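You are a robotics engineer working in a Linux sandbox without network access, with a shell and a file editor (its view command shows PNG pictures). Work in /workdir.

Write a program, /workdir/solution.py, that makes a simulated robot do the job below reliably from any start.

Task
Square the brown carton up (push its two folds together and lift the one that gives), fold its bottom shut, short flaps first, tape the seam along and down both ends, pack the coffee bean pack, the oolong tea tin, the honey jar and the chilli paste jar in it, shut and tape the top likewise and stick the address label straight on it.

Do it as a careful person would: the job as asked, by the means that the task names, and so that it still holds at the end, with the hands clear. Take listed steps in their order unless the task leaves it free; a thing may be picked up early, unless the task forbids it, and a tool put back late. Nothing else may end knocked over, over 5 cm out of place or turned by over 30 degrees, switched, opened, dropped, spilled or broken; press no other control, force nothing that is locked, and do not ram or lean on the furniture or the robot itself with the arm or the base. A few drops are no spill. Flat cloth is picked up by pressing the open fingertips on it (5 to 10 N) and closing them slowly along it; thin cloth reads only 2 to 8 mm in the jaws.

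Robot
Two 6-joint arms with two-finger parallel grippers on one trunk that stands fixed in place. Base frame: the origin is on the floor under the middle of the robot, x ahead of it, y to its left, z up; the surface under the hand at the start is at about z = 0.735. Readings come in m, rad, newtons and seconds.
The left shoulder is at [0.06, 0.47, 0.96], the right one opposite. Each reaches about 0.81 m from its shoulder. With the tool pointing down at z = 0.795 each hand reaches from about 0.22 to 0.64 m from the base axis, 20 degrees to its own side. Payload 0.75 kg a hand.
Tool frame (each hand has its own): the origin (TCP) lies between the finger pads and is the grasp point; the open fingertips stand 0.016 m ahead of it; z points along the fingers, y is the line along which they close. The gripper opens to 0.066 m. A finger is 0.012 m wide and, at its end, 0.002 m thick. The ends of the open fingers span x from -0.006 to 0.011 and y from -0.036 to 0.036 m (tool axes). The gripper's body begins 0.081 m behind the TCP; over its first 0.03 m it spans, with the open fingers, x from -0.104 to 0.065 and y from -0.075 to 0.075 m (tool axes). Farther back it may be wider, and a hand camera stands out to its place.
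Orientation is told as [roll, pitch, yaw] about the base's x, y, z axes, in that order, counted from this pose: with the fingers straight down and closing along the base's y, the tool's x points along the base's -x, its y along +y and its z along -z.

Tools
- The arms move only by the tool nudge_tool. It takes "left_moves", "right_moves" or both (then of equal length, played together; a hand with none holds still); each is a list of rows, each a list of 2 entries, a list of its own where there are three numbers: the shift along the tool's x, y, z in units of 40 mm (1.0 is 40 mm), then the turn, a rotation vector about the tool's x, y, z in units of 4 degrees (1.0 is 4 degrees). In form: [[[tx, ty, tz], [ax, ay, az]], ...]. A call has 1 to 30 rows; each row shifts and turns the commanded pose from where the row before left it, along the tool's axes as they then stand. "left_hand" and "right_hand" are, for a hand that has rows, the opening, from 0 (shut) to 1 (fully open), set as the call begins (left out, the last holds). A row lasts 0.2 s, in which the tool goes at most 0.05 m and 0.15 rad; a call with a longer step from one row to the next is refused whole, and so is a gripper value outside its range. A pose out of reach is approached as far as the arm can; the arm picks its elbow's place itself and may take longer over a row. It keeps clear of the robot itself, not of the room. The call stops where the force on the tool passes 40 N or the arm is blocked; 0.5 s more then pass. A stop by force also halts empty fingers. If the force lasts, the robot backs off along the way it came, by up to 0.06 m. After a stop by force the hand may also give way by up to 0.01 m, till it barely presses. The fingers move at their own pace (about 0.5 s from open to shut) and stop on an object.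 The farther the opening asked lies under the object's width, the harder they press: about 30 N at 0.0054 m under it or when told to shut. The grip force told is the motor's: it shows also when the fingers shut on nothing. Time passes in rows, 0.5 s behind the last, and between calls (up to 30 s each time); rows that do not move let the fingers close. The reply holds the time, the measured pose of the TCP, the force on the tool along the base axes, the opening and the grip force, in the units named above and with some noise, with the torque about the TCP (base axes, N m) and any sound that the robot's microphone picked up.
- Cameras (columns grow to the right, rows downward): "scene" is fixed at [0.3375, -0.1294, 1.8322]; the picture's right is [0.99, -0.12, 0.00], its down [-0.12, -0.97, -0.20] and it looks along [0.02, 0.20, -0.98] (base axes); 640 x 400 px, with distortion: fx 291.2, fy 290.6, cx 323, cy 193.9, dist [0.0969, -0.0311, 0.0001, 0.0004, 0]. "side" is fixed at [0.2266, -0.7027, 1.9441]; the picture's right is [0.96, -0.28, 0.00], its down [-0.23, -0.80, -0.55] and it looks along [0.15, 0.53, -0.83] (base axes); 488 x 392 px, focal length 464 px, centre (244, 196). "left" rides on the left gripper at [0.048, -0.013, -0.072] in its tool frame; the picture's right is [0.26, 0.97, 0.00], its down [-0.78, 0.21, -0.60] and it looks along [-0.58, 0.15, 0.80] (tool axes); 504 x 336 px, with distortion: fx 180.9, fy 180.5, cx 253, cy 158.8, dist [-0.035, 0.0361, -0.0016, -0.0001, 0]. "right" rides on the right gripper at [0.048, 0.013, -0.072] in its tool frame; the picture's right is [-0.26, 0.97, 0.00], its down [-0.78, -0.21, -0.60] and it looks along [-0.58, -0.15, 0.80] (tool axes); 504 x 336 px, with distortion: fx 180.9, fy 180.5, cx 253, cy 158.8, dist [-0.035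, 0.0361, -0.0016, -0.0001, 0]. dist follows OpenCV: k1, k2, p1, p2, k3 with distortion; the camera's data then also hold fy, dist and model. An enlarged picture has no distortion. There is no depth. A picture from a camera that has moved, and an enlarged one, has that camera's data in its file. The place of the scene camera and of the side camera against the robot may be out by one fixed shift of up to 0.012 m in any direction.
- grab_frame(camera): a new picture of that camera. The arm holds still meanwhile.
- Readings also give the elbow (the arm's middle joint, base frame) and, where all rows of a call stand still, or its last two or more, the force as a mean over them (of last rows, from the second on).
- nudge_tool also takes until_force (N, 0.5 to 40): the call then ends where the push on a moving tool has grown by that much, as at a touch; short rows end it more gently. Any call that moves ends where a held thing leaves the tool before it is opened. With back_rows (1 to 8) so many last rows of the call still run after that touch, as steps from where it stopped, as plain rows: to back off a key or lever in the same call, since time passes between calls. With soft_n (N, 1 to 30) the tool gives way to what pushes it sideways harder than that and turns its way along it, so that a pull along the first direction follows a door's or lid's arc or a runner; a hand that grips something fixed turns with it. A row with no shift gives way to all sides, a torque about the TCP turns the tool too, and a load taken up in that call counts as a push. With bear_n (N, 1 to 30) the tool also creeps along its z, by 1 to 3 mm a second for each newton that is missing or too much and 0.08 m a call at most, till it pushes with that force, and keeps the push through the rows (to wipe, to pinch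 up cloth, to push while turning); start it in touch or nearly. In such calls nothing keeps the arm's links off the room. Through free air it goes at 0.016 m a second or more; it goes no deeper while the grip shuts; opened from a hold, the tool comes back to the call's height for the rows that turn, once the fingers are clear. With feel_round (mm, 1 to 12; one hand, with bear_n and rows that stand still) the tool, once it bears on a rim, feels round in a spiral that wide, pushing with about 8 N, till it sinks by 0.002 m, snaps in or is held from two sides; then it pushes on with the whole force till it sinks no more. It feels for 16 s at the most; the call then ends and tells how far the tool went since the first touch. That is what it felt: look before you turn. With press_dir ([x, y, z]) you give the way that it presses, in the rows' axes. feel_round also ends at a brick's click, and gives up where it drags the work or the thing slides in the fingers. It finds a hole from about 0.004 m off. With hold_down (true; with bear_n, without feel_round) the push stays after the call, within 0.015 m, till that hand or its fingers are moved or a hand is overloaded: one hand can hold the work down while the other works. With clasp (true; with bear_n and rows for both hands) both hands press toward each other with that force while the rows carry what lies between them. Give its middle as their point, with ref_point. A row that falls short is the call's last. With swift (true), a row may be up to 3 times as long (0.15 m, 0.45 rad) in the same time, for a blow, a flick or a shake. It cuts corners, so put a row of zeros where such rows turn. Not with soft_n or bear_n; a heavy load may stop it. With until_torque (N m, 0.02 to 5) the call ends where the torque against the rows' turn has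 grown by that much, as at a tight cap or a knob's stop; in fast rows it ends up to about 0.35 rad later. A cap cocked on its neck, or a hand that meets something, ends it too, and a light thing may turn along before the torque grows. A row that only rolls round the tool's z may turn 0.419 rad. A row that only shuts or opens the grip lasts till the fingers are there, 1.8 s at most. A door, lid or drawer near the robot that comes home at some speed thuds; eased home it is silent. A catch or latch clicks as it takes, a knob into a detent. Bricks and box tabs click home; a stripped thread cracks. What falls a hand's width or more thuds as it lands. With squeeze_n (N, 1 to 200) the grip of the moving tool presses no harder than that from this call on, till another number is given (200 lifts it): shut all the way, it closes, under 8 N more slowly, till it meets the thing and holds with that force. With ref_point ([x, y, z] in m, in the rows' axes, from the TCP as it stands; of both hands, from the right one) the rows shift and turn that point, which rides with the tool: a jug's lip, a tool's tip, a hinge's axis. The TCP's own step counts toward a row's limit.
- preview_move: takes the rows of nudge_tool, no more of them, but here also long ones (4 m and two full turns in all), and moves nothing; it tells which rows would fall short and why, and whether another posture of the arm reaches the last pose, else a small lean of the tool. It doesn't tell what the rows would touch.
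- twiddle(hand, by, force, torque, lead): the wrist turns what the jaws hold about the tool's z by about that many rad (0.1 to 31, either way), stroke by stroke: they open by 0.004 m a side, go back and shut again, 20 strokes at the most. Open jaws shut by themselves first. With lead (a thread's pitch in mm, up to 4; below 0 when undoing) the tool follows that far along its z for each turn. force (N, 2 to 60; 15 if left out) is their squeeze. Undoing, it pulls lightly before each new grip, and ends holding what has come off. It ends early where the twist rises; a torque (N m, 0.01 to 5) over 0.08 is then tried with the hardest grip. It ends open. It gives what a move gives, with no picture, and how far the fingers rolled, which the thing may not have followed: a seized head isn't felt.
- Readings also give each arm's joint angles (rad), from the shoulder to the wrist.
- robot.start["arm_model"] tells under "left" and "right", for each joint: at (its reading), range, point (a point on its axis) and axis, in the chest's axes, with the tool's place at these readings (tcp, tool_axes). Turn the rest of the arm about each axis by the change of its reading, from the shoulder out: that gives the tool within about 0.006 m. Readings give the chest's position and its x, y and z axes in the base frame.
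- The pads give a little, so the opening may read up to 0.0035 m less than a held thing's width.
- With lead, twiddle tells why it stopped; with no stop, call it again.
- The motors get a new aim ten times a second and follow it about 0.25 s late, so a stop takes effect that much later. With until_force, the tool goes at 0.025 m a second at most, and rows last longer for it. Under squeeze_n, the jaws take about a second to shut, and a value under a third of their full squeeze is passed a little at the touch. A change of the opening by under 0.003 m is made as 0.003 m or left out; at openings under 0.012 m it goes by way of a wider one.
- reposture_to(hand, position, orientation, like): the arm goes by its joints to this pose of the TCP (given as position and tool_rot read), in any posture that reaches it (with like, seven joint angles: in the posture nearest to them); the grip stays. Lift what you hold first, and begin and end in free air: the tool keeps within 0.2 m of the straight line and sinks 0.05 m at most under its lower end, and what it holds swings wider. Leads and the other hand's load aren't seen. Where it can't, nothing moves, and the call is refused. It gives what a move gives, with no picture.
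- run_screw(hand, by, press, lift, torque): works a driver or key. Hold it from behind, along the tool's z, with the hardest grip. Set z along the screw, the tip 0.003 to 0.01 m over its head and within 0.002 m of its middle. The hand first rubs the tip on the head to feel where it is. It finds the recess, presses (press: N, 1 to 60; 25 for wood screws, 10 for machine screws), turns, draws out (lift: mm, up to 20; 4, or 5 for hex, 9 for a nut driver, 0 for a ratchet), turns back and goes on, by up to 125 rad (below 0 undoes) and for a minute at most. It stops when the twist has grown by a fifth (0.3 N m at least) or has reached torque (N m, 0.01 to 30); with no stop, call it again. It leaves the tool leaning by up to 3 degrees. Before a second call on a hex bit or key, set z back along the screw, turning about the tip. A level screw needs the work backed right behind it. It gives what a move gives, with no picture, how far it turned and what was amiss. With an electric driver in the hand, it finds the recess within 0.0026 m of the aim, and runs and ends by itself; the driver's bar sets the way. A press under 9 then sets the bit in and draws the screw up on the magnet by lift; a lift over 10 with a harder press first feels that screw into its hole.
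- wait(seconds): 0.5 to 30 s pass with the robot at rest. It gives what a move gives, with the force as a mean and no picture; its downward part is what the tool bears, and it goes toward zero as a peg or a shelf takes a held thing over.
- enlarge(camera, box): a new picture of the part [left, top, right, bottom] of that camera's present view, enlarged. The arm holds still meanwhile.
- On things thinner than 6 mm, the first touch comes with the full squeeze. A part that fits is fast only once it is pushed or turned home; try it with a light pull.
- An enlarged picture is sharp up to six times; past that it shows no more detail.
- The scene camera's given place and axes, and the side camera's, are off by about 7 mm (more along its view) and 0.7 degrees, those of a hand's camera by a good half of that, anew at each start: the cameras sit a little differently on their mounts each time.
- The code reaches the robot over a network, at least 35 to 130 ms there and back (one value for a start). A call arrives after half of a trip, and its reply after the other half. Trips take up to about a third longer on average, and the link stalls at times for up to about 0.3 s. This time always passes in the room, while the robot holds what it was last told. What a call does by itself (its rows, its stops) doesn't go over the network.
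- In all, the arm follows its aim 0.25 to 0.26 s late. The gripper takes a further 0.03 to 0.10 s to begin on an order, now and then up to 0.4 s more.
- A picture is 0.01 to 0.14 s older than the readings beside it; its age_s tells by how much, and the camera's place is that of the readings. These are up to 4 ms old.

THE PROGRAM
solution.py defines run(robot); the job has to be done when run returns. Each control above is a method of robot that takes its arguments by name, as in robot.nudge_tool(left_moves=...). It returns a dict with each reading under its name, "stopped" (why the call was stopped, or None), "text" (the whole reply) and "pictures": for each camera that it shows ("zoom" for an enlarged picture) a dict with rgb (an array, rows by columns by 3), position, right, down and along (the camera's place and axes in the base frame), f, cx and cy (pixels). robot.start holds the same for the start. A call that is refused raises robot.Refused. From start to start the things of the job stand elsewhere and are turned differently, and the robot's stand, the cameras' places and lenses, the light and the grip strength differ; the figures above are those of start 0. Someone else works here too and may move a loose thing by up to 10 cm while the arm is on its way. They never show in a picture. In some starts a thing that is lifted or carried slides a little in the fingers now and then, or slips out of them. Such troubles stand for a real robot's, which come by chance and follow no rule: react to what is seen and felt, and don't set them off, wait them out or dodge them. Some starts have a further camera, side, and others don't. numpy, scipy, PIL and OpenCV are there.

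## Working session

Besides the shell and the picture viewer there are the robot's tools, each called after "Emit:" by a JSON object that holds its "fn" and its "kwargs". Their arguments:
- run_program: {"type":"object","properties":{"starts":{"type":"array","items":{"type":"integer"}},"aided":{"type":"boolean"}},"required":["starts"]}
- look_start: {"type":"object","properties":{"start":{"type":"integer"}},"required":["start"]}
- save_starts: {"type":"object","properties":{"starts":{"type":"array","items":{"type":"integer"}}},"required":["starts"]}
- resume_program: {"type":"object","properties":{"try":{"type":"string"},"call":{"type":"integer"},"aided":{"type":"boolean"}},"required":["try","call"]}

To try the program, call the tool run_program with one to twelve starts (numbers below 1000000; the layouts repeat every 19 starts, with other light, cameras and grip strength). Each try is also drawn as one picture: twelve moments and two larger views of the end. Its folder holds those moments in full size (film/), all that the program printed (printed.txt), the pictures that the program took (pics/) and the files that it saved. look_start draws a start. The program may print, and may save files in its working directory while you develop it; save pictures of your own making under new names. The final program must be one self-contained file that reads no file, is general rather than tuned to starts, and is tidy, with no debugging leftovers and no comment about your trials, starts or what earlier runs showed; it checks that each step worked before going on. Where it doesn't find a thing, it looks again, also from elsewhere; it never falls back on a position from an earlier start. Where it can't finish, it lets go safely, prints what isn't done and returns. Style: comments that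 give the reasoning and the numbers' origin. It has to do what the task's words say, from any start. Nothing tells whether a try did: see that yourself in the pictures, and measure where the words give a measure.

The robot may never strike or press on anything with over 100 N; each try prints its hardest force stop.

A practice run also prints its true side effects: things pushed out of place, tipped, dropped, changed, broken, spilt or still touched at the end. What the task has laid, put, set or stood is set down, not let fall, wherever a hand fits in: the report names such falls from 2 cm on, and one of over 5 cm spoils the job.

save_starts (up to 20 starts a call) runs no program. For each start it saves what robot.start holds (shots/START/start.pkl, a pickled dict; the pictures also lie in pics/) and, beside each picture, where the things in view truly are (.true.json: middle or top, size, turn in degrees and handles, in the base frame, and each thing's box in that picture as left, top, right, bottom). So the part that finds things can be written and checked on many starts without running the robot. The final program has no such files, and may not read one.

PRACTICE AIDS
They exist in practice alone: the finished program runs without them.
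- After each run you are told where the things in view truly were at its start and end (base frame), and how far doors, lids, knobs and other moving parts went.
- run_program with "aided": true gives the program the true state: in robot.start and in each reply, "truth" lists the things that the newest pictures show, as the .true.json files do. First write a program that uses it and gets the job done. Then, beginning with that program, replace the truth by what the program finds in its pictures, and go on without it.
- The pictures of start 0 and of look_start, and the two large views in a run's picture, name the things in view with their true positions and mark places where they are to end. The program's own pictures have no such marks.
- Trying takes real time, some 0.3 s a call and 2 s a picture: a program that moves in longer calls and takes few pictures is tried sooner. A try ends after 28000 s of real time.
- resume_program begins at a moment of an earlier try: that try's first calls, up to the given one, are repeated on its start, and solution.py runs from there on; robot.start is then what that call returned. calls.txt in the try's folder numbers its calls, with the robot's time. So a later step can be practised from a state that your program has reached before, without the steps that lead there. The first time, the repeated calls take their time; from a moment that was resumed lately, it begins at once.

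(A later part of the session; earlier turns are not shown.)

```bash
cd /workdir && wc -l src/*.py && cat src/d_steps.py
```

```text
   199 src/a_math.py
   492 src/b_rig.py
   211 src/c1_view.py
   135 src/c2_cameras.py
   154 src/c3_eyes.py
   175 src/c4_carton.py
   208 src/c5_eyes.py
  1089 src/d_steps.py
    17 src/e_run.py
  2680 total


# --------------------------------------------------------------------- steps

ROLLS = ((1, 1), (-1, -1), (1, -1), (-1, 1))
GUN_BALLS = np.array([[0.027 * np.cos(a), 0.027 * np.sin(a), 0, 0.027] for a in np.arange(8) * np.pi / 4]
                     + [[u, -0.026, 0, 0.022] for u in (-0.11, -0.145, -0.175)]
                     + [[0.07, -0.035, 0, 0.025], [0.1, -0.055, 0, 0.022]])
FINGER_ENDS = np.array([[x, y, TIP] for x in (-0.006, 0.007) for y in (-0.035, -0.033, 0.033, 0.035)])
LEFT_CORNER = vec(-0.005, 0.033, TIP)
# wall angle; left hand: height, roll, tilt, swing, lean
AT_FOLD = np.array([(20, 0, -12, 28, 45, 0), (30, 0.003, -8, 28, 60, 4), (45, 0.005, 0, 22, 85, 18),
                    (60, 0.005, 0, 10, 90, 28), (75, 0.005, 0, 0, 90, 35), (88, 0.005, 0, 0, 90, 40)])
ALONG = 0, -0.03, 0.03
SQUEEZES = list(product((0, 0.03, 0.06, 0.09), ALONG, (1, -1)))
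BOTTOM_UP, UPRIGHT = 0.912, 0.838
FORK = 0.04
LABEL_PLACE = vec(-0.031, 0, CARD), rot_z(np.pi / 2)


def left_at_fold(along, angle, gap, least=0.0, late=1.0):
    low, roll, tilt, swing, lean = (np.interp(angle, AT_FOLD[:, 0], column) for column in AT_FOLD.T[1:])
    lean *= (lean / AT_FOLD[-1, -1]) ** (late - 1)
    across = rot_z(-swing * DEG) @ -Y
    axes = rot_x(-lean * DEG) @ axes_zy(across * np.tan(tilt * DEG) - Z, -across) @ rot_y(roll * DEG)
    return posed(axes, LEFT_CORNER, vec(along, gap, max(low, least) - ((FINGER_ENDS - LEFT_CORNER) @ axes[2]).min()))


def outer_tip(roll):
    return vec(0, -0.033 * roll, TIP)


def right_fold(along, angle, reach=0.15):
    return vec(along, -0.22, CARD) + rot_x(-angle * DEG) @ -Y * reach


def right_at_fold(along, angle, gap, roll):
    return posed(axes_zx(Y * np.tan(15 * DEG) - Z, -X * roll), outer_tip(roll), right_fold(along, angle, 0.152 + gap))


def at_folds(fold, option, angle, gap, up=0.0):
    shift, along, roll = option
    fold = shifted(fold, Z * up - Y * shift * max(angle - 25, 0) / 35)
    return {"left": compose(fold, left_at_fold(along, angle, gap)),
            "right": compose(fold, right_at_fold(along, angle, min(gap, -0.008) if angle > 40 else gap, roll))}


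def squeezing(fold, option):
    stops = ((2, 0.008, 0.05), (2, 0.006), (2, -0.007), (20, -0.012), (30, -0.009), (45, -0.004), (60, -0.002),
             (45, -0.005), (30, -0.005), (20, -0.004), (20, 0.008), (20, 0.01, 0.06))
    return by_hand([at_folds(fold, option, *stop) for stop in stops])


def astride(along, angle, gap, roll, tilt, pitch):
    axes = rot_y(-pitch * DEG) @ axes_zx(Y * np.tan(tilt * DEG) - Z, -X * roll)
    fold = right_fold(along, angle)
    edge = fold + rot_x(-angle * DEG) @ -Z * CARD
    z = fold[2] + CARD - FORK * axes[2, 1] * roll + 0.006 * abs(axes[2, 0])
    slope = min(-axes[1, 2] / axes[2, 2], 1 / np.tan(angle * DEG))
    return posed(axes, vec(0, -FORK / 2 * roll, TIP), vec(along, edge[1] + max(edge[2] - z, 0) * slope - gap, z))


class Opening(NamedTuple):
    """One way of opening the lying carton out, from the frame at its left fold and the angle that its wall has."""

    fold: tuple
    start: float
    shift: float        # how far the carton is pushed to the right meanwhile
    steep: float        # from which wall angle on
    late: float         # over 1, the left hand leans later
    along: float        # the hands' place along the folds
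    roll: int           # and the right hand's posture
    tilt: float
    pitch: float

    def fold_at(self, share=1.0):
        return shifted(self.fold, Y * (0.004 - self.shift * share))

    def together(self, rig, angle, down=-1.0, away=0.0, up=0.0):
        angle, steep = max(angle, self.start), max(self.start, self.steep)
        fold = shifted(self.fold_at(np.clip((angle - steep) / max(self.steep + 43 - steep, 5), 0, 1)), Z * up)
        high, slope = np.interp(angle, (22, 42, 60, 90), (0.0055, 0.0095, 0.014, 0.03)), max(angle, 35) * DEG
        left = left_at_fold(self.along, angle, (CARD - (high - CARD) * np.cos(slope)) / np.sin(slope), high, self.late)
        right = astride(self.along, angle, away, self.roll, self.tilt, self.pitch * min(angle / 90, 1) ** 2)
        spring = Y * np.interp(angle, (self.start, 99), (0, 4))
        return {"left": rig.pressing("left", compose(fold, left), -spring),
                "right": rig.pressing("right", compose(fold, right), spring - Z * down)}

    def alone(self, rig, angle, down, more=0.0):
        arc = right_fold(0, angle) - right_fold(0, 99) + Y * more - Z * (MAX_OPENING - FORK) / 2 * np.sin(self.tilt * DEG)
        pose = shifted(astride(self.along, 99, 0, self.roll, self.tilt, self.pitch), arc)
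        return rig.pressing("right", compose(self.fold_at(), pose), Y * 2 * (down > 2) - Z * down)

    def back(self, rig, more=0.0):
        way = [self.alone(rig, *stop, more) for stop in ((122, 1.5), (110, 1), (98, 0), (90, -1))]
        return way + [shifted(way[-1], Z * 0.045)]

    def routes(self, rig):
        stops = (0, -1, 0.016, 0.05), (0, -1, 0.016), (0, -1, -0.005), (30, -1, -0.006), (42, 0, -0.003), (56, 0.5), (70, 1.5), (85, 3), (92, 5), (99, 7)
        routes = by_hand([self.together(rig, *stop) for stop in stops])
        routes["left"] += [drawn_back(routes["left"][-1], 0.025), shifted(drawn_back(routes["left"][-1], 0.07), Z * 0.03)]
        routes["right"] += [self.alone(rig, *stop) for stop in ((99, 7), (108, 5), (118, 3.5), (127, 3), (135, 3))] + self.back(rig)
        return routes


def aimed(head, dip, roll):
    return axes_zx(rot_z(head * DEG) @ rot_y(dip * DEG) @ X, roll * Z)


def tip_at(frame, axes, at):
    return compose(frame, posed(axes, POINT, at))


def drawn_back(pose, distance):
    return shifted(pose, -pose[1][:, 2] * distance)


def flap_push(top, out, head, along, roll, angles, steepest=50):
    return [tip_at(top, aimed(head, np.clip(28 + a / 4, 28, steepest), roll),
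                   on_flap(out, a, 0.06 - 0.008 * np.clip(a / 90, 0, 1)) + along) for a in angles]


def by_hand(stops):
    """Routes out of a list of stops, each a pose for both hands."""
    return {hand: [stop[hand] for stop in stops] for hand in HANDS}


class Job:
    def __init__(self, rig, eyes):
        self.rig, self.eyes = rig, eyes
        self.busy = ()                  # the hands that must stay where they are
        self.looked = None              # what was looked at last, and the robot's time then
        self.grasp = None               # while the gun is held: the tool's pose in its frame
        self.gun_home, self.gun_put_back = None, True
        self.packed, self.strips, self.turns, self.smoothed = [], [], 0, False
        self.twist = None
        self.heights = iter((0, -0.001, 0.0007) * 9)

    def look(self, name, wide=False):
        """Finds a thing: with the hands out of the way, else widely with the arms parked, else from a hand's camera."""
        rig, eyes = self.rig, self.eyes
        if self.looked != (name, rig.reading["time"]):
            free = [hand for hand in HANDS if hand not in self.busy]
            for hand in free:
                self.step_aside(hand, name)
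            if wide or not eyes.find(name, eyes.view_of(name, False), False):
                self.park(*free)
                if not eyes.find(name, eyes.view_of(name, True), True) and not any(self.look_from(hand, name) for hand in free):
                    raise Trouble(f"the {name} is not to be found")
            self.looked = name, rig.reading["time"]
        return eyes.carton.top if name == "carton" else eyes.at[name]

    def step_aside(self, hand, name):
        """Takes a hand out to its side if it hides a thing from the scene camera."""
        rig, arm = self.rig, self.rig.arms[hand]

        def hides(q):
            return self.eyes.hides(rig.arm_balls(hand, q), name) > 0.05

        rig.withdraw(hand)
        if not hides(arm.goal):
            return
        for out, back, up in product((0.07, 0.14, 0.22), (0, -0.07), (0.02, 0.07)):
            end = shifted(rig.goal(hand), vec(back, out * SIDE[hand], up))
            track = arm.track(rig.sample({hand: [end]}, 0.035, 0.12)[hand], arm.goal)
            if track and not hides(track[-1]) and rig.gaps(hand, track).min() > 0.015 and rig.follow({hand: track}):
                return
        self.park(hand)

    def look_from(self, hand, name):
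        """Looks for a thing with a hand's camera, from 0.35 m off."""
        rig, eyes = self.rig, self.eyes
        target = eyes.carton.lid()[0][0] if name == "carton" else eyes.at[name][0]
        ahead = place(eyes.cameras.mount[hand], vec(0, -0.14, 0.32))        # in the picture's upper part, over the fingers
        head = heading(target - SHOULDER[hand]) / DEG
        try:
            rig.enter(list(product((70, 55, 40), (1, -1))), lambda option: {hand: [posed(aimed(head, *option), ahead, target)] * 2}, "look")
        except Trouble:
            return False
        view = eyes.close_up(hand)
        return eyes.find(name, view, True, wood_tints(Plan([view], vec(*target[:2], TABLE), (0.3, 0.3))))

    def begin(self, name, options, routes_of, what, opening, skip=()):
        """Looks at a thing and takes the hands to the start of the best of its routes: anew, if it has moved by then.

        The check with the hands over it is the less sure one; where a second look refutes it, it is not made again."""
        seen = None
        for _ in range(4):
            pose = self.look(name)
            option, routes = self.rig.enter(options() if callable(options) else options, partial(routes_of, pose), what, (name, *skip), opening)
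            if seen and apart(seen, pose)[0] < 0.004 or not self.eyes.moved(name, next(iter(routes))):
                self.rig.settle(*routes, rounds=3)
                return pose, option, routes
            seen, self.looked = pose, None
        raise Trouble(f"the {name} does not stay in its place")

    def seen(self):
        self.look("carton")
        return self.eyes.carton

    def play(self, routes, first, last=None, **how):
        return self.rig.move({hand: route[first:last] for hand, route in routes.items()}, **how)

    def park(self, *hands):
        """Takes hands out to their own side, where they hide nothing from the scene camera."""
        rig = self.rig
        for hand in hands:
            side = SIDE[hand]
            if norm(rig.goal(hand)[0] - vec(0.14, 0.7 * side, 1.12)) > 0.01:
                rig.enter((0.8, 0, 1.6), lambda yaw: {hand: [(vec(0.14, 0.7 * side, 1.12), rot_z(yaw * side) @ DOWN)] * 2}, "park")

    def get_ready(self):
        """Calibrates arms and cameras against each other, and finds the things."""
        rig, cameras = self.rig, self.eyes.cameras
        # Until then the hands' places are some centimetres in doubt: they keep over all that stands on the table.
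        rig.room.put("all", BASE, (vec(0.6, 0, 0.78), vec(0.6, 1, 0.05)), (vec(0.8, 0, 0.87), vec(0.17, 0.8, 0.17)),
                     (vec(0.8, 0.8, 1), vec(0.31, 0.29, 1)))
        self.park(*HANDS)
        table, heights = self.eyes.take_stock()
        looks = []
        for hand in HANDS:
            for q in cameras.POSTURES:
                if rig.gaps(hand, [q], HANDS)[0] > 0.015:
                    rig.travel(hand, q)
                    looks.append((hand, *cameras.from_hand(hand), rig.arms[hand].way.copy()))
            self.park(hand)
        sights, left = cameras.calibrate(table, heights, looks)
        if left > 0.4 * DEG or min(sum(sight[0] == hand for sight in sights) for hand in HANDS) < 6:
            raise Trouble("the cameras do not agree on where the arms are")
        rig.room.remove("all")
        self.eyes.take_stock()
        for name in self.eyes.unsure:
            self.look(name, wide=True)
        self.gun_home = self.eyes.at["gun"]

    def work_place(self, taping=False):
        """Where the standing carton is worked on."""
        at = {name: pose[0][1] for name, pose in self.eyes.at.items()}
        height = self.eyes.carton.top[0][2] if not self.eyes.carton.lies() else BOTTOM_UP
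        y = max(0.02, at["label"] + 0.4 if height < 0.9 else 0)
        if not taping:
            y = min(y, 0.09, *(at[name] - 0.31 for name in GOODS if name not in self.packed))
        x = max(0.4, self.eyes.corner[0] + 0.085)
        return vec(x, max(y, at["gun"] + 0.2, x - 0.415), height), np.eye(3)

    # ------------------------------------------------------------ squaring

    def make_room(self, good):
        """Slides the flat or barely opened carton, under two fingertips, to where both hands fit at its folds."""
        rig, eyes, skew = self.rig, self.eyes, self.seen().skew
        fold = Y * FLAT[1] - Z * FLAT[2], np.eye(3)
        folds = np.array([[x, y, 0, 0] for x in np.linspace(-FLAT[0], FLAT[0], 26) for y in (-FLAT[1], FLAT[1])])
        hands = np.concatenate([balls_at(pose, hand_balls(MAX_OPENING)) for along in ALONG for stop in ((2, 0.006), (30, -0.008))
                                for pose in at_folds(fold, (0, along, 1), *stop).values()])

        def merit(flat):
            at = compose(flat, fold)
            if skew < 83:
                return self.room_to_open(at, skew, 0.7)
            # The squeeze drags the carton about 8 mm away from the robot, and leaves its wall at 17 degrees.
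            first = rig.best(SQUEEZES, partial(squeezing, at), ("carton", "table"), MAX_OPENING, 0.7)[0]
            return min(first, self.room_to_open(shifted(at, X * 0.008), 73, min(first, 0.7))) if first > 0 else first

        def gaps(flats, balls):
            return rig.room.gaps(np.array([balls_at(flat, balls) for flat in flats]), ("carton", "table"))

        def fit(flats):
            return np.minimum(gaps(flats, hands).reshape(len(flats), len(ALONG), -1).min(2).max(1), 0.012)

        def target(flat):
            changes = np.array(list(product(np.arange(-4, 6) * 0.015, np.arange(-4, 6) * 0.01, np.arange(-6, 7) * 3 * DEG)))
            flats = [nudged(flat, change) for change in changes]
            x, yaw = flat[0][0] + changes[:, 0], heading(flat[1][:, 0]) + changes[:, 2]
            # On its way the carton must come no nearer to its neighbours than it is, or than 5 mm.
            room = min(gaps([flat], folds).min(), 0.005)
            brush = np.min([gaps([nudged(flat, change * t) for change in changes], folds).min(1) - room for t in (0.2, 0.4, 0.7, 1)], axis=0)
            worth = (fit(flats) + 3 * np.minimum(brush, 0) - np.abs(np.clip(x, max(0.365, eyes.corner[0] + 0.1), 0.47) - x)
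                     - 0.03 * (np.hypot(*changes.T[:2]) + np.abs(x - 0.45) / 2) - 0.005 * (np.abs(changes[:, 2]) + np.abs(yaw)))
            # That is a quick guess. The best places by it are tried with the whole move, and the arms' reach.
            best = -np.inf, flat
            for index in np.argsort(-worth)[:40]:
< truncated lines 293-806 >
... axes_zy(z, roll * Y))), -Y * side * LONG))
                for (hand, side), roll, angle in zip(SIDE.items(), rolls, np.broadcast_to(angles, 2))}

    def stand_up(self, height):
        """Pinches the short flaps of the lying carton and stands it up, those flaps on top at `height`."""
        rig = self.rig

        def upright(top, x):
            return vec(x, np.clip(self.work_place()[0][1], top[0][1] - 0.05, top[0][1] + 0.05), height), np.eye(3)

        def routes_of(top, option):
            lean, x, spread = option
            end = upright(top, x)

            def carried(t):
                at, axes = between(top, end, t)
                low = (WIDE + CARD / 2) * np.cos(t * np.pi / 2) + (height - TABLE) * np.sin(t * np.pi / 2)
                return vec(*at[:2], TABLE + low + 0.018), axes

            stops = [(top, 0.06, 0), (top, 0, 0)] + [(carried(t), 0, spread * t) for t in np.linspace(0, 1, 9)]
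            return by_hand([self.pinches(box, lean, 0.022, ROLLS[0], *stop) for box, *stop in stops + [(shifted(end, -Z * 0.001), 0, spread)]]
                           + [self.pinches(end, 0, 0, ROLLS[0], back, at_rest(spread)) for back in (0.02, 0.06)])

        places = [x for x in (0.38, 0.36, 0.34, 0.32, 0.3, 0.4) if x > self.eyes.corner[0] + 0.03]
        options = [(lean, x, spread) for spread in (0, -12, -24) for x in places for lean in (27, 20, 35, 14)]
        top, option, routes = self.begin("carton", options, routes_of, "stand the carton up", 0.035)
        self.play(routes, 1, 2, step=0.012)
        rig.settle(*HANDS)
        rig.take(HANDS, CARD)
        self.eyes.others = [self.eyes.carton._replace(top=upright(top, option[1]))]
        self.eyes.note("pinched")  # DEV
        self.play(routes, 2, 11, step=0.015, turn=0.07)
        self.eyes.note("air")  # DEV
        self.play(routes, 11, 12, step=0.004)
        rig.release(0.035)
        self.play(routes, 12, step=0.012)
        self.eyes.expect(top=upright(top, option[1]), upper=(0, 0, at_rest(option[2]), at_rest(option[2])))

    def carry(self, splay=0):
        """Carries the open carton by its short flaps to the work place, and bends them outward if asked."""
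        rig, to = self.rig, self.work_place()
        twist = 0 if splay else 2.5 if self.twist is None else np.clip(self.twist + self.seen().skew, -5, 10)
        rest = at_rest(splay)

        def routes_of(top, option):
            lean, rolls = option
            now = self.eyes.carton.upper[2:]
            stops = [(top, 0.055, now), (top, 0, now), (shifted(top, Z * 0.012), 0, now), (shifted(to, Z * 0.012), 0, 0, twist), (to, 0, 0, twist)]
            stops += [(to, 0, angle, twist) for angle in (*np.linspace(0, splay, 5)[1:], (splay + rest) / 2, rest)] + [(to, 0.06, rest)]
            return by_hand([self.pinches(box, lean, 0, rolls, *stop) for box, *stop in stops])

        _, _, routes = self.begin("carton", list(product((-20, -30, -10, -40), ROLLS[:2])), routes_of, "carry the carton", 0.035)
        self.play(routes, 1, 2, step=0.012)
        rig.settle(*HANDS, rounds=2)
        rig.take(HANDS, CARD)
        self.play(routes, 2, 4, step=0.012)
        self.play(routes, 4, 11, step=0.006, turn=0.07)
        rig.release(0.03)
        self.play(routes, 11, step=0.015)
        self.eyes.expect(top=to, skew=0, upper=(0, 0, rest, rest))
        self.twist = twist

    # ------------------------------------------------------ goods and label

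    def pack(self, name):
        self.park("right")
        rig, top = self.rig, self.look("carton")
        width, length, height, slot = GOODS[name]
        floor = TABLE + 0.008 - top[0][2]
        grasp = vec(0, 0, height - 0.017)
        slide = 0.0 if slot > 0.05 else 0.011

        def routes_of(item, option):
            tilt, roll, yaw = option

            def tool(frame, at, least=-90):
                axes = axes_zx(rot_x(-max(tilt, least) * DEG) @ -Z, roll * Y)
                return compose(frame, posed(axes, vec(0, 0, TIP - 0.004), at + grasp))

            here = item[0], item[1] @ rot_z(yaw * DEG)
            over = min(slot + 0.08, 0.05)
            way = [tool(here, Z * up) for up in (0.05, 0, 0.095)]
            way += [tool((0.6 * here[0] * (X + Y) + 0.4 * top[0] * (X + Y) + Z * top[0][2], between(here, top, 0.5)[1]), Z * 0.085)]
            way += [tool(top, vec(0, over + 0.07, 0.085), 15), tool(top, vec(0, over, 0.08), 20), tool(top, vec(0, slot + slide, -0.01), 0)]
            way += [tool(top, vec(0, t, floor + up)) for t, up in (
                (slot + slide, 0.045), (slot + slide, 0.004), (slot, 0.003), (slot, -0.001), (slot, 0.03))]
            return {"left": way + [tool(top, vec(0, over, 0.03), 15)]}

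        yaws = range(0, 360, 30) if width == length else (0, 180)
        options = [(tilt, roll, yaw) for tilt in (10, 20, 0, 30, -12) for roll in (1, -1) for yaw in yaws]
        item, _, routes = self.begin(name, options, routes_of, "pack the " + name, width + 0.012, ("right",))
        self.play(routes, 1, 2, step=0.012)
        rig.settle("left", rounds=2)
        rig.take(["left"], width, 15)
        self.play(routes, 2, 3, step=0.015)
        self.play(routes, 3, 7, step=0.018)
        rig.settle("left", rounds=3)
        rig.check_hold()
        self.play(routes, 7, 10, step=0.008)
        rig.settle("left", rounds=1)
        self.play(routes, 10, 11, step=0.002)
        self.eyes.note("down")  # DEV
        rig.release(width + 0.008)
        self.eyes.enter(name, compose(top, (vec(0, slot, floor), np.eye(3))))
        self.packed.append(name)
        self.play(routes, 11, step=0.012)
        self.look("carton")
        # Its outline scores 0.21 to 0.33 in its place there; the empty place, up to 0.14.
        if not self.eyes.in_place(name, self.eyes.edges, 0.16, 0.012):
            print(f"the {name} does not show clearly in its place in the carton")
            self.eyes.enter(name, item)
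            if self.eyes.find(name, self.eyes.view_of(name, True), True):
                self.packed.remove(name)
            else:
                rig.room.remove(name)
        P('   PACKED', getattr(self.eyes, 'seen', ''))  # DEV

    def stick_label(self):
        rig, arm = self.rig, self.rig.arms["right"]

        def pinch(frame, at, dip, roll, head):
            return tip_at(frame, axes_zy(rot_z(head * DEG) @ rot_y(dip * DEG) @ X, roll * Z), at)

        def end(option):
            return 0.013 * np.cos(option[2] * DEG) - LABEL[0]

        def taking(label, option):
            ahead = rot_z(option[2] * DEG) @ X
            stops = (0.03, 0.0075), (0, 0.0005), (0, 0.006), (0, 0.1)
            return {"right": [pinch(label, vec(end(option), 0, z) - ahead * back, *option) for back, z in stops]}

        def laying(top, option):
            stops = (-0.016, 0.13), (-0.026, 0.085), (0, 0.019)
            return {"right": [pinch(compose(top, LABEL_PLACE), vec(end(option) + x, 0, z), *option) for x, z in stops]}

        options = [(dip, roll, head) for head in (0, -20, 20, -35, 35) for dip in (42, 35) for roll in (1, -1)]
        options = [option for option in options if rig.merit("right", laying(self.seen().top, option)["right"], ("carton", *HANDS))[0] > 0.45]
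        _, option, routes = self.begin("label", options, taking, "take the label", 0.032)
        self.play(routes, 1, 2, step=0.008)
        rig.settle("right", rounds=3)
        self.play(routes, 2, 3, step=0.002, opening={"right": 0})
        rig.take(["right"], 0)
        self.play(routes, 3, step=0.006)
        self.eyes.note("label up")  # DEV
        if not DRY: self.eyes.record('held', 'label', self.eyes.close_up('right'))  # DEV
        rig.room.things["feeder"] = rig.room.things.pop("label")
        tool = rig.goal("right")
        arm.load = balls_at(invert(tool), np.array([[*place(tool, POINT) + vec(0.6, 0, -0.8) * r, 0.035] for r in (0.03, 0.06, 0.085)]))

        top, _, routes = self.begin("carton", [option], laying, "lay the label on", None, ("table",))
        if self.eyes.find("label", self.eyes.view_of("label", False), False):
            rig.room.remove("feeder")
            rig.release(0.032)
            raise Slip("the label has stayed on its backing")
        self.play(routes, 1, step=0.006)
        arm.load, rig.trail = NO_BALLS, rig.trail[-1:]      # from here on it sticks, and cannot be taken back
        rig.settle("right", rounds=2)
        self.eyes.note("label laid")  # DEV

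        def dabs(roll):
            stops = [(0.045, 0.03)] + [(y, z) for y in (0.045, 0.022, 0) for z in (0.008, -0.008, 0.008)]
            return {"left": [self.on_label(top, 1, roll, 0, *stop) for stop in stops]}

        _, routes = rig.enter((1, -1), dabs, "press the label", ("carton", "right", *GOODS), 0)
        rig.settle("left", rounds=2)
        self.play(routes, 1, -1, step=0.006)
        rig.release(0.012)
        rig.move({"right": drawn_back(rig.goal("right"), 0.02)}, step=0.004)
        rig.move({"right": drawn_back(rig.goal("right"), 0.05)}, step=0.01)
        rig.move({"left": shifted(rig.goal("left"), Z * 0.04)}, step=0.01)
        self.eyes.note("label free")  # DEV

    @staticmethod
    def on_label(top, side, roll, x, y, z):
        return tip_at(top, aimed(-90 * side, 60, roll), LABEL_PLACE[0] + vec(x, y * side, z))

    def label_turn(self):
        return self.eyes.label_turn(compose(self.seen().top, LABEL_PLACE))

    def smooth_label(self):
        def routes_of(top, rolls):
            stops = [(x, y, z) for x in (0, -0.027, 0.027) for y, z in ((0.007, 0.008), (0.007, -0.008), (0.052, -0.008), (0.052, 0.008))]
            return {hand: [self.on_label(top, side, roll, *stop) for stop in [(0, 0.012, 0.03), *stops, (0.027, 0.06, 0.06)]]
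                    for (hand, side), roll in zip(SIDE.items(), rolls)}

        _, _, routes = self.begin("carton", ROLLS, routes_of, "smooth the label", 0)
        self.play(routes, 1, step=0.008)
        self.smoothed = True

    # ----------------------------------------------------------- the whole job

    def let_go(self):
        """After a mishap: puts back what is still held, and takes the hands out of the way."""
        rig = self.rig
        self.busy = ()
        rig.reading = rig.robot.wait(seconds=1)     # fingers that have lost a thing are still closing
        holds = any(map(rig.holds, rig.trail[0] if rig.trail else ()))
        if holds and self.grasp:
            rig.withdraw("left")
            self.return_gun()
        elif rig.trail:
            if holds:
                rig.retrace()
            rig.release(min(max(map(rig.width, rig.trail[0])) + 0.018, MAX_OPENING))
        rig.arms["right"].load, self.grasp = NO_BALLS, None
        self.park(*HANDS)

    def recover(self):
        self.let_go()
        if self.gun_home:
            if "gun" not in self.rig.room.things:
                self.eyes.enter("gun", self.gun_home)
            self.look("carton", wide=True)

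    def attempt(self, what, action, done, tries=3):
        """Does a step till its check holds."""
        upset = False
        for left in range(tries, -1, -1):
            try:
                if upset:
                    self.recover()
                upset = False
                if done():
                    return
                if left:
                    action()
            except (Trouble, self.rig.robot.Refused) as trouble:
                print(f"While trying to {what}: {trouble}")
                P('   !! MISHAP', what, trouble); self.eyes.note("mishap")  # DEV
                upset = True
        raise Trouble(f"could not {what}")

    def tape(self, half):
        self.shove(True)
        self.hold()
        self.take_gun()
        self.strip()
        self.strips.append(half)
        self.return_gun()
        self.eyes.note("taped")  # DEV
        self.gun_is_home()

    def is_taped(self, half):
        """Whether tape shows on the seam's right half. Glare can hide it, so two strips that were heard to run count too."""
        if half in self.strips:
            self.look("carton")
            return self.eyes.taped_to()[:3].all() or self.strips.count(half) > 1
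        return False

    def replace_gun(self):
        self.take_gun()
        self.return_gun()

    def bring_up(self, height):
        if self.eyes.carton.skew > 20:
            self.square()
        self.line_up()
        self.stand_up(height)

    def in_place(self):
        top = self.seen().top
        return norm(top[0] - self.work_place()[0]) < 0.025 and abs(heading(top[1][:, 0])) < 7 * DEG

    def steps(self):
        """The job's steps: what each is called, what does it, what tells that it is done, and at times how often to try."""
        seen = self.seen

        def shutting(end, turns, start):
            first, second = ((partial(self.tape, (end, half)), partial(self.is_taped, (end, half)), 4) for half in (1, 2))
            return [(f"fold the {end}'s short flaps", partial(self.fold_short, start), lambda: min(seen().upper[2:]) > 28),
                    (f"fold the {end}'s long flaps", self.fold_long, lambda: seen().upper[0] > 30, 4),
                    (f"tape the {end}'s seam and one end", *first),
                    (f"turn the carton round for the {end}'s other end", self.turn_round, lambda: self.turns == turns, 5),
                    (f"tape the rest of the {end}'s seam and that end", *second),
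                    ("put the tape gun back in its place", self.replace_gun, self.gun_is_home)]

        return [("find the things", self.get_ready, lambda: self.gun_home is not None, 2),
                ("square the carton up", self.square, lambda: seen().skew < 8, 6),
                ("stand it bottom up", partial(self.bring_up, BOTTOM_UP), lambda: not seen().lies()),
                ("set it straight", self.carry, lambda: self.twist is not None and self.in_place() and abs(seen().skew) < 3),
                *shutting("bottom", 1, -25),
                ("lay it down", self.lay_down, lambda: seen().lies()),
                ("stand it on its bottom", partial(self.bring_up, UPRIGHT), lambda: not seen().lies()),
                ("spread its short flaps", partial(self.carry, -70), lambda: self.in_place() and max(seen().upper[2:]) < -20),
                ("spread its long flaps", partial(self.bend_long, 0, -70), lambda: max(seen().upper[:2]) < -15),
                *((f"pack the {name}", partial(self.pack, name), lambda name=name: name in self.packed) for name in GOODS),
                ("raise the top's long flaps", self.unsplay, lambda: min(seen().upper[:2]) > -12),
                *shutting("top", 2, -50),
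                ("push the carton back for the label", self.shove, self.in_place),
                ("lay the label on", self.stick_label, lambda: "feeder" in self.rig.room.things and self.label_turn() is not None),
                ("smooth the label down", self.smooth_label, lambda: self.smoothed)]

    def unsplay(self):
        self.rig.room.remove(*GOODS)
        self.bend_long(-26, 9)
```

```bash
cd /workdir && sed -n 292,560p src/d_steps.py
```

```text
                           for pose, up, force in stops] for (hand, side), roll in zip(SIDE.items(), rolls)}

        for _ in range(3):
            flat, skew = self.seen().flat(), self.seen().skew
            P('   FIT', fit([flat]), round(merit(flat), 2))  # DEV
            if merit(flat) > good and (flat[0][0] > 0.355 or skew < 83):
                return
            to = target(flat)
            if max(apart(flat, to)) < 0.001:
                return
            P('   SLIDE', np.round((to[0] - flat[0]) * 1000), round((heading(to[1][:, 0]) - heading(flat[1][:, 0])) / DEG), fit([to]))  # DEV
            _, _, routes = self.begin("carton", [(82, rolls) for rolls in ROLLS], routes_of, "slide the flat carton", 0, ("table",))
            self.play(routes, 1, 2, step=0.012)
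            self.play(routes, 2, 4, step=0.005)
            self.play(routes, 4, step=0.012)
            eyes.expect_lying(compose(to, fold), skew)

    def square(self):
        if self.seen().skew > 83:
            self.make_room(0.55)
        if self.seen().skew > 83:
            self.squeeze(next(self.heights))
            self.park(*HANDS)
        if 55 < self.seen().skew < 83:
            self.make_room(0.1)
        if self.seen().skew < 83:
            self.open_out()

    def squeeze(self, higher):
        rig, eyes = self.rig, self.eyes
        raised = {hand: 0.0 for hand in HANDS}

        def hands(option, *stop):
            return {hand: shifted(pose, Z * raised[hand]) for hand, pose in at_folds(eyes.carton.left_fold(), option, *stop).items()}

        def routes_of(_, option):
            routes = squeezing(eyes.carton.left_fold(), option)
            return {hand: [shifted(pose, Z * raised[hand]) for pose in route] for hand, route in routes.items()}

        _, option, _ = self.begin("carton", SQUEEZES, routes_of, "squeeze the folds", MAX_OPENING, ("table",))
        points = {"left": LEFT_CORNER, "right": outer_tip(option[2])}

        def span():
            return norm(np.subtract(*(place(rig.pose(hand), points[hand]) for hand in HANDS)))

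        def told():  # DEV
            return round(span() * 1000, 1), *[np.round(rig.miss(hand, points[hand]) * 1000, 1) for hand in HANDS], *[np.round(rig.force(hand)) for hand in HANDS]  # DEV

        rig.move(hands(option, 2, 0.007, 0.012), step=0.015)
        rig.settle(*HANDS)
        touch = hands(option, 2, 0.006)
        touch["right"] = shifted(touch["right"], -Z * 0.0078)
        rig.move({hand: shifted(pose, -Z * 0.004) for hand, pose in touch.items()}, step=0.005)
        for hand, more in (("left", 0.0005), ("right", higher)):
            raised[hand] = np.clip(place(rig.pose(hand), points[hand])[2] - place(touch[hand], points[hand])[2], -0.003, 0.003) + more
        rig.move(hands(option, 2, 0.003), step=0.005)
        for hand in HANDS:
            rig.settle(hand, point=points[hand], within=vec(0.002, 0.0015, 0.0006), rounds=8)
        P('   SET', np.round([raised[hand] * 1000 for hand in HANDS], 1), *told())  # DEV
        rig.swivel({hand: -eyes.carton.top[1][:, 1] * side * 0.01 for hand, side in SIDE.items()})
        flat = span()
        P('   FLAT', *told())  # DEV
        if DRY: flat = 0.37  # DEV
        push, opened = 0.007, False
        while not opened and flat > 0.361 and push < 0.04 and abs(rig.force("right")[1]) < 27:
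            push += 0.005
            raised["left"] += 0.001 + np.clip((rig.force("left")[2] - 6) / 3000, -0.002, 0.005)
            try:
                for angle in (8, 20):
                    rig.move(hands(option, angle, -push), step=0.008)
            except Stop:
                break
            P('   PUSH', round(push * 1000), round(raised["left"] * 1000, 1), *told())  # DEV
            opened = flat - span() > 0.0023
            if DRY: opened, flat = True, span() + 0.005  # DEV
        self.eyes.note("20")  # DEV
        raised["left"] = 0.0
        if opened and flat - span() < 0.02:
            routes = routes_of(None, option)
            self.play(routes, 3, 7, step=0.006)
            self.eyes.note("60")  # DEV
            self.play(routes, 7, step=0.008)
            eyes.expect_lying(eyes.carton.left_fold(), 70)
        else:
            rig.move(by_hand([hands(option, *stop) for stop in ((12, -0.008), (1, -0.005), (2, 0.006), (2, 0.008, 0.05))]), step=0.006)

    def openings(self, fold, skew):
        """The ways of opening the carton out that are worth trying, those that end near the work place first."""
        walls = np.array([[x, y + np.cos(angle * DEG) * r, np.sin(angle * DEG) * r, 0.012] for y, angle in ((0, 43), (-0.22, 100))
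                          for x in np.linspace(-0.13, 0.13, 10) for r in np.linspace(0.03, 0.155, 7)])

        def is_free(shift):
            there = shifted(fold, Y * (0.004 - shift))
            return there[0][1] > 0.03 and self.rig.room.gaps(balls_at(there, walls), ("carton", "table")).min() > 0

        wanted = fold[0][1] - 0.11 - self.work_place()[0][1]
        shifts = sorted(filter(is_free, np.arange(0, 0.125, 0.015)), key=lambda s: abs(s - wanted)) or [0.06]
        return [Opening(fold, np.clip(90 - skew, 10, 80), shift, steep, late, along, *right)
                for steep, late in ((42, 1), (28, 1), (28, 3.5)) for shift in shifts for along in ALONG
                for right in ((1, 20, 12), (1, 20, 25), (1, 28, 25), (1, 22, 0), (-1, 22, 25))]

    def room_to_open(self, fold, skew, enough):
        options = [way for way in self.openings(fold, skew) if way.pitch == 12 or way.tilt == 28]
        return self.rig.best(options, lambda way: way.routes(self.rig), ("carton", "table"), MAX_OPENING, enough)[0]

    def open_out(self):
        rig, eyes = self.rig, self.eyes
        _, way, routes = self.begin("carton", lambda: self.openings(eyes.carton.left_fold(), eyes.carton.skew),
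                                    lambda _, way: way.routes(rig), "open the carton out", MAX_OPENING, ("table",))
        self.play(routes, 1, 2, step=0.012, opening={"right": FORK})
        rig.settle(*HANDS, point=LEFT_CORNER, within=0.001)
        self.eyes.note("42")  # DEV
        self.play(routes, 2, 10, step=0.006)
        rig.move({"right": routes["right"][10]}, step=0.003, opening={"right": MAX_OPENING})
        self.eyes.note("42")  # DEV
        rig.move({"left": routes["left"][10:]}, step=0.012)
        eyes.expect_lying(way.fold_at(), -5)
        self.park("left")
        self.eyes.note("alone")  # DEV
        if DRY: rig.miss = lambda *_: vec(0, 0, 1)  # DEV
        if rig.miss("right")[2] < 0.005:
            rig.move({"right": shifted(rig.goal("right"), Z * 0.06)})
            eyes.expect_lying(way.fold_at(), 65)
            return
        rig.move({"right": routes["right"][11:15]}, step=0.006)
        if DRY: del rig.miss  # DEV
        more = 0.0
        while rig.pose("right")[0][2] > way.alone(rig, 133, 0)[0][2] and more < 0.04:
            if DRY: break  # DEV
            more += 0.007
            rig.move({"right": way.alone(rig, 135, 3, more)}, step=0.005)
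        P('   MORE', more, round((rig.pose("right")[0][2] - way.alone(rig, 135, 0)[0][2]) * 1000, 1))  # DEV
        self.eyes.note("137")  # DEV
        rig.move({"right": way.back(rig, more)}, step=0.007)
        eyes.expect_lying(shifted(way.fold_at(), Y * (more + 0.01)), 3)

    def line_up(self):
        """Pushes the lying carton by its upper flap's edge to where the hands have room between it and the robot."""
        def plan(top):
            shift = 0.462 - 0.05 * (top[0][1] + LONG) - top[0][0]
            return [(-X, Y * 0.07), (-X, -Y * 0.07)], -heading(top[1][:, 0]), X * max(shift, 0.004)

        for _ in range(3):
            _, askew, shift = plan(self.seen().lid()[0])
            if shift[0] < 0.008 and abs(askew) < 7 * DEG:
                return
            self.push(plan)

    # --------------------------------------------------------------- flaps

    def fold_short(self, start=-25):
        def routes_of(top, rolls):
            return {hand: flap_push(top, Y * side, -90 * side, 0, roll, (start, 0, 30, 60, 90, 97, 70, 25), 45)
                    for (hand, side), roll in zip(SIDE.items(), rolls)}

        _, _, routes = self.begin("carton", ROLLS, routes_of, "fold the short flaps", 0)
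        self.play(routes, 1, 6, step=0.01)
        self.play(routes, 6, step=0.015)
        self.eyes.expect(upper=(*self.eyes.carton.upper[:2], 46, 46))

    def fold_long(self):
        rig = self.rig

        def fork(option, short, long=0):
            dip, rolls = option
            return with_flap(X, long, posed(aimed(-90, dip, rolls[0]), POINT, on_flap(Y, short, 0.035, 0.006) + X * WIDE))

        def routes_of(top, option):
            # The right tip keeps as near to the left one's line as the turning far flap lets it: pushes that pass each
            # other shear the open carton, till the short flaps rub on the long ones.
            right = [tip_at(top, aimed(75, 45, option[1][1]), on_flap(-Y, a, 0.05, 0.006) + X * 0.005) for a in (-10, 36, 66, 92)]
            left = [shifted(fork(option, -10), Y * 0.03)] + [fork(option, *angles) for angles in ((30,), (60,), (87,), (87, 41))]
            routes = {"left": [compose(top, pose) for pose in left], "right": right}
            for hand, side in SIDE.items():
                routes[hand][3] = rig.pressing(hand, routes[hand][3], top[1] @ vec(0, -2 * side, -3))
            return routes

        def over_top(hand):
            return place(rig.pose(hand), POINT)[2] - top[0][2]

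        if not self.in_place():
            self.shove()
        if max(self.seen().upper[:2]) > 12:     # an earlier try has left a long flap leaning inward
            self.bend_long(max(self.seen().upper[:2]), -12)
        top, option, routes = self.begin("carton", list(product((45, 39, 51), ROLLS)), routes_of, "take the far flap", 0.025)
        rig.grip({"right": 0}, rows=1)
        self.play(routes, 1, 4, step=0.008)
        for _ in range(2):
            if over_top("right") > 0.001:
                rig.move({"right": shifted(rig.goal("right"), -Z * min(over_top("right") + 0.001, 0.007))}, step=0.004)
        rig.take(["left"], CARD)
        self.eyes.note("forked")  # DEV

        def turned(*angles):
            return [compose(top, fork(option, 87, a)) for a in angles]

        rig.move({"left": turned(10, 20, 30, 41)}, step=0.005, turn=0.06)
        rig.move({"right": shifted(rig.goal("right"), top[1] @ vec(-0.01, -0.08, 0.05))}, step=0.015)
        self.eyes.expect(upper=(35, 0, 87, 50))
        self.eyes.note("right off")  # DEV
        if rig.miss("left")[2] > 0.01:
            raise Trouble("the far flap jams on the short ones")

        def near(option):
            return {"right": flap_push(top, -X, option[0], Y * 0.055, option[1], (-25, 0, 25, 50, 70, 90))}

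        _, routes = rig.enter([(head, roll) for head in (50, 60, 40, 70) for roll in (-1, 1)], near, "fold the near flap", ("carton", "left"), 0)
        rig.settle("right", rounds=3)
        self.play(routes, 1, step=0.008)
        rig.move({"right": shifted(rig.goal("right"), -Z * 0.02)}, step=0.008)
        self.eyes.note("near shut")  # DEV
        if over_top("right") > 0.015:
            self.eyes.expect(upper=(15, 18, 60, 60))
            raise Trouble("the near flap jams on the short ones")
        rig.move({"left": turned(25, 10)}, step=0.008)
        rig.release(0.022)
        rig.move({"left": drawn_back(rig.goal("left"), 0.09)}, step=0.012)
        self.eyes.expect(upper=(15, 90, 90, 90))

        def far(option):
            return {"left": flap_push(top, X, option[0], Y * 0.088, option[1], (-22, 0, 25, 50, 70, 90, 100))}

        _, pushed = rig.enter([(head, roll) for head in (-110, -100, -90, -80) for roll in (-1, 1)], far, "fold the far flap", ("carton", "right"), 0)
        rig.settle("left", rounds=3)
        self.play(pushed, 1, step=0.008)
        self.eyes.note("far shut")  # DEV
        rig.move({"right": routes["right"][:2:-1], "left": pushed["left"][5:2:-1]}, step=0.012)
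        rig.move({hand: shifted(rig.goal(hand), Z * 0.05 + Y * side * 0.05) for hand, side in SIDE.items()})
        self.eyes.expect(upper=(46, 50, 80, 80))
        self.eyes.others = [self.eyes.carton._replace(upper=(15, 15, 80, 80))]

    def bend_long(self, start, end):
        """Two fingertips push the long flaps from the angle `start` to `end`; the pushes cancel, so the carton stays."""
        sense = np.sign(start - end)

        def routes_of(top, option):
            dip, rolls = option
            # A finger meets the upright flap with its flank, a centimetre behind its tip, and the level one with its tip.
            arc = np.r_[start + 18 * sense, np.linspace(start, end, 5), np.linspace(end, start, 4)[1:3]]
            along = np.minimum.accumulate(np.interp(arc, (-50, 0), (-0.004, 0.008)))
            routes = {hand: [tip_at(top, aimed(-90 * side, dip, roll), on_flap(X * side, a, 0.06, -0.007 * sense) - Y * side * y)
                             for a, y in zip(arc, along)] for (hand, side), roll in zip(SIDE.items(), rolls)}
            return {hand: [drawn_back(route[0], 0.06), *route, drawn_back(route[-1], 0.08)] for hand, route in routes.items()}

        _, _, routes = self.begin("carton", list(product((50, 42, 34), ROLLS)), routes_of, "bend the long flaps", 0)
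        self.play(routes, 1, 7, step=0.008)
        self.play(routes, 7, step=0.012)
        self.eyes.expect(upper=(at_rest(end), at_rest(end), *self.eyes.carton.upper[2:]))

    # -------------------------------------------------------------- taping

    def hold(self):
        def routes_of(top, option):
            on = tip_at(top, aimed(-90, *option), vec(0, 0.072, CARD))
            return {"left": [shifted(on, Z * 0.075), shifted(on, -Z * 0.018)]}

        _, _, routes = self.begin("carton", [(dip, roll) for dip in (55, 48) for roll in (1, -1)], routes_of, "hold the flaps", MAX_OPENING)
        self.play(routes, 1, step=0.008)
        self.eyes.expect(upper=(90,) * 4)
        self.busy = ("left",)

    @staticmethod
    def gun_on_its_nose(gun, at, angle, tilt=0.0):
        """The pose of the tool, upright but for a tilt, where it holds the gun at the point `at`, lifted about its nose."""
        nose = vec(ROLLER[0] + ROLLER_RADIUS, 0, -GUN_HALF)
        return compose(gun, (nose + rot_y(angle) @ (vec(*at[:2], GUN_GRASP[0][2]) - nose), rot_y(-tilt) @ GUN_GRASP[1]))

    def note_gun(self, gun):
        """If someone has moved the gun, its place is the new one, but up to 35 mm back toward the old, where there was room."""
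```

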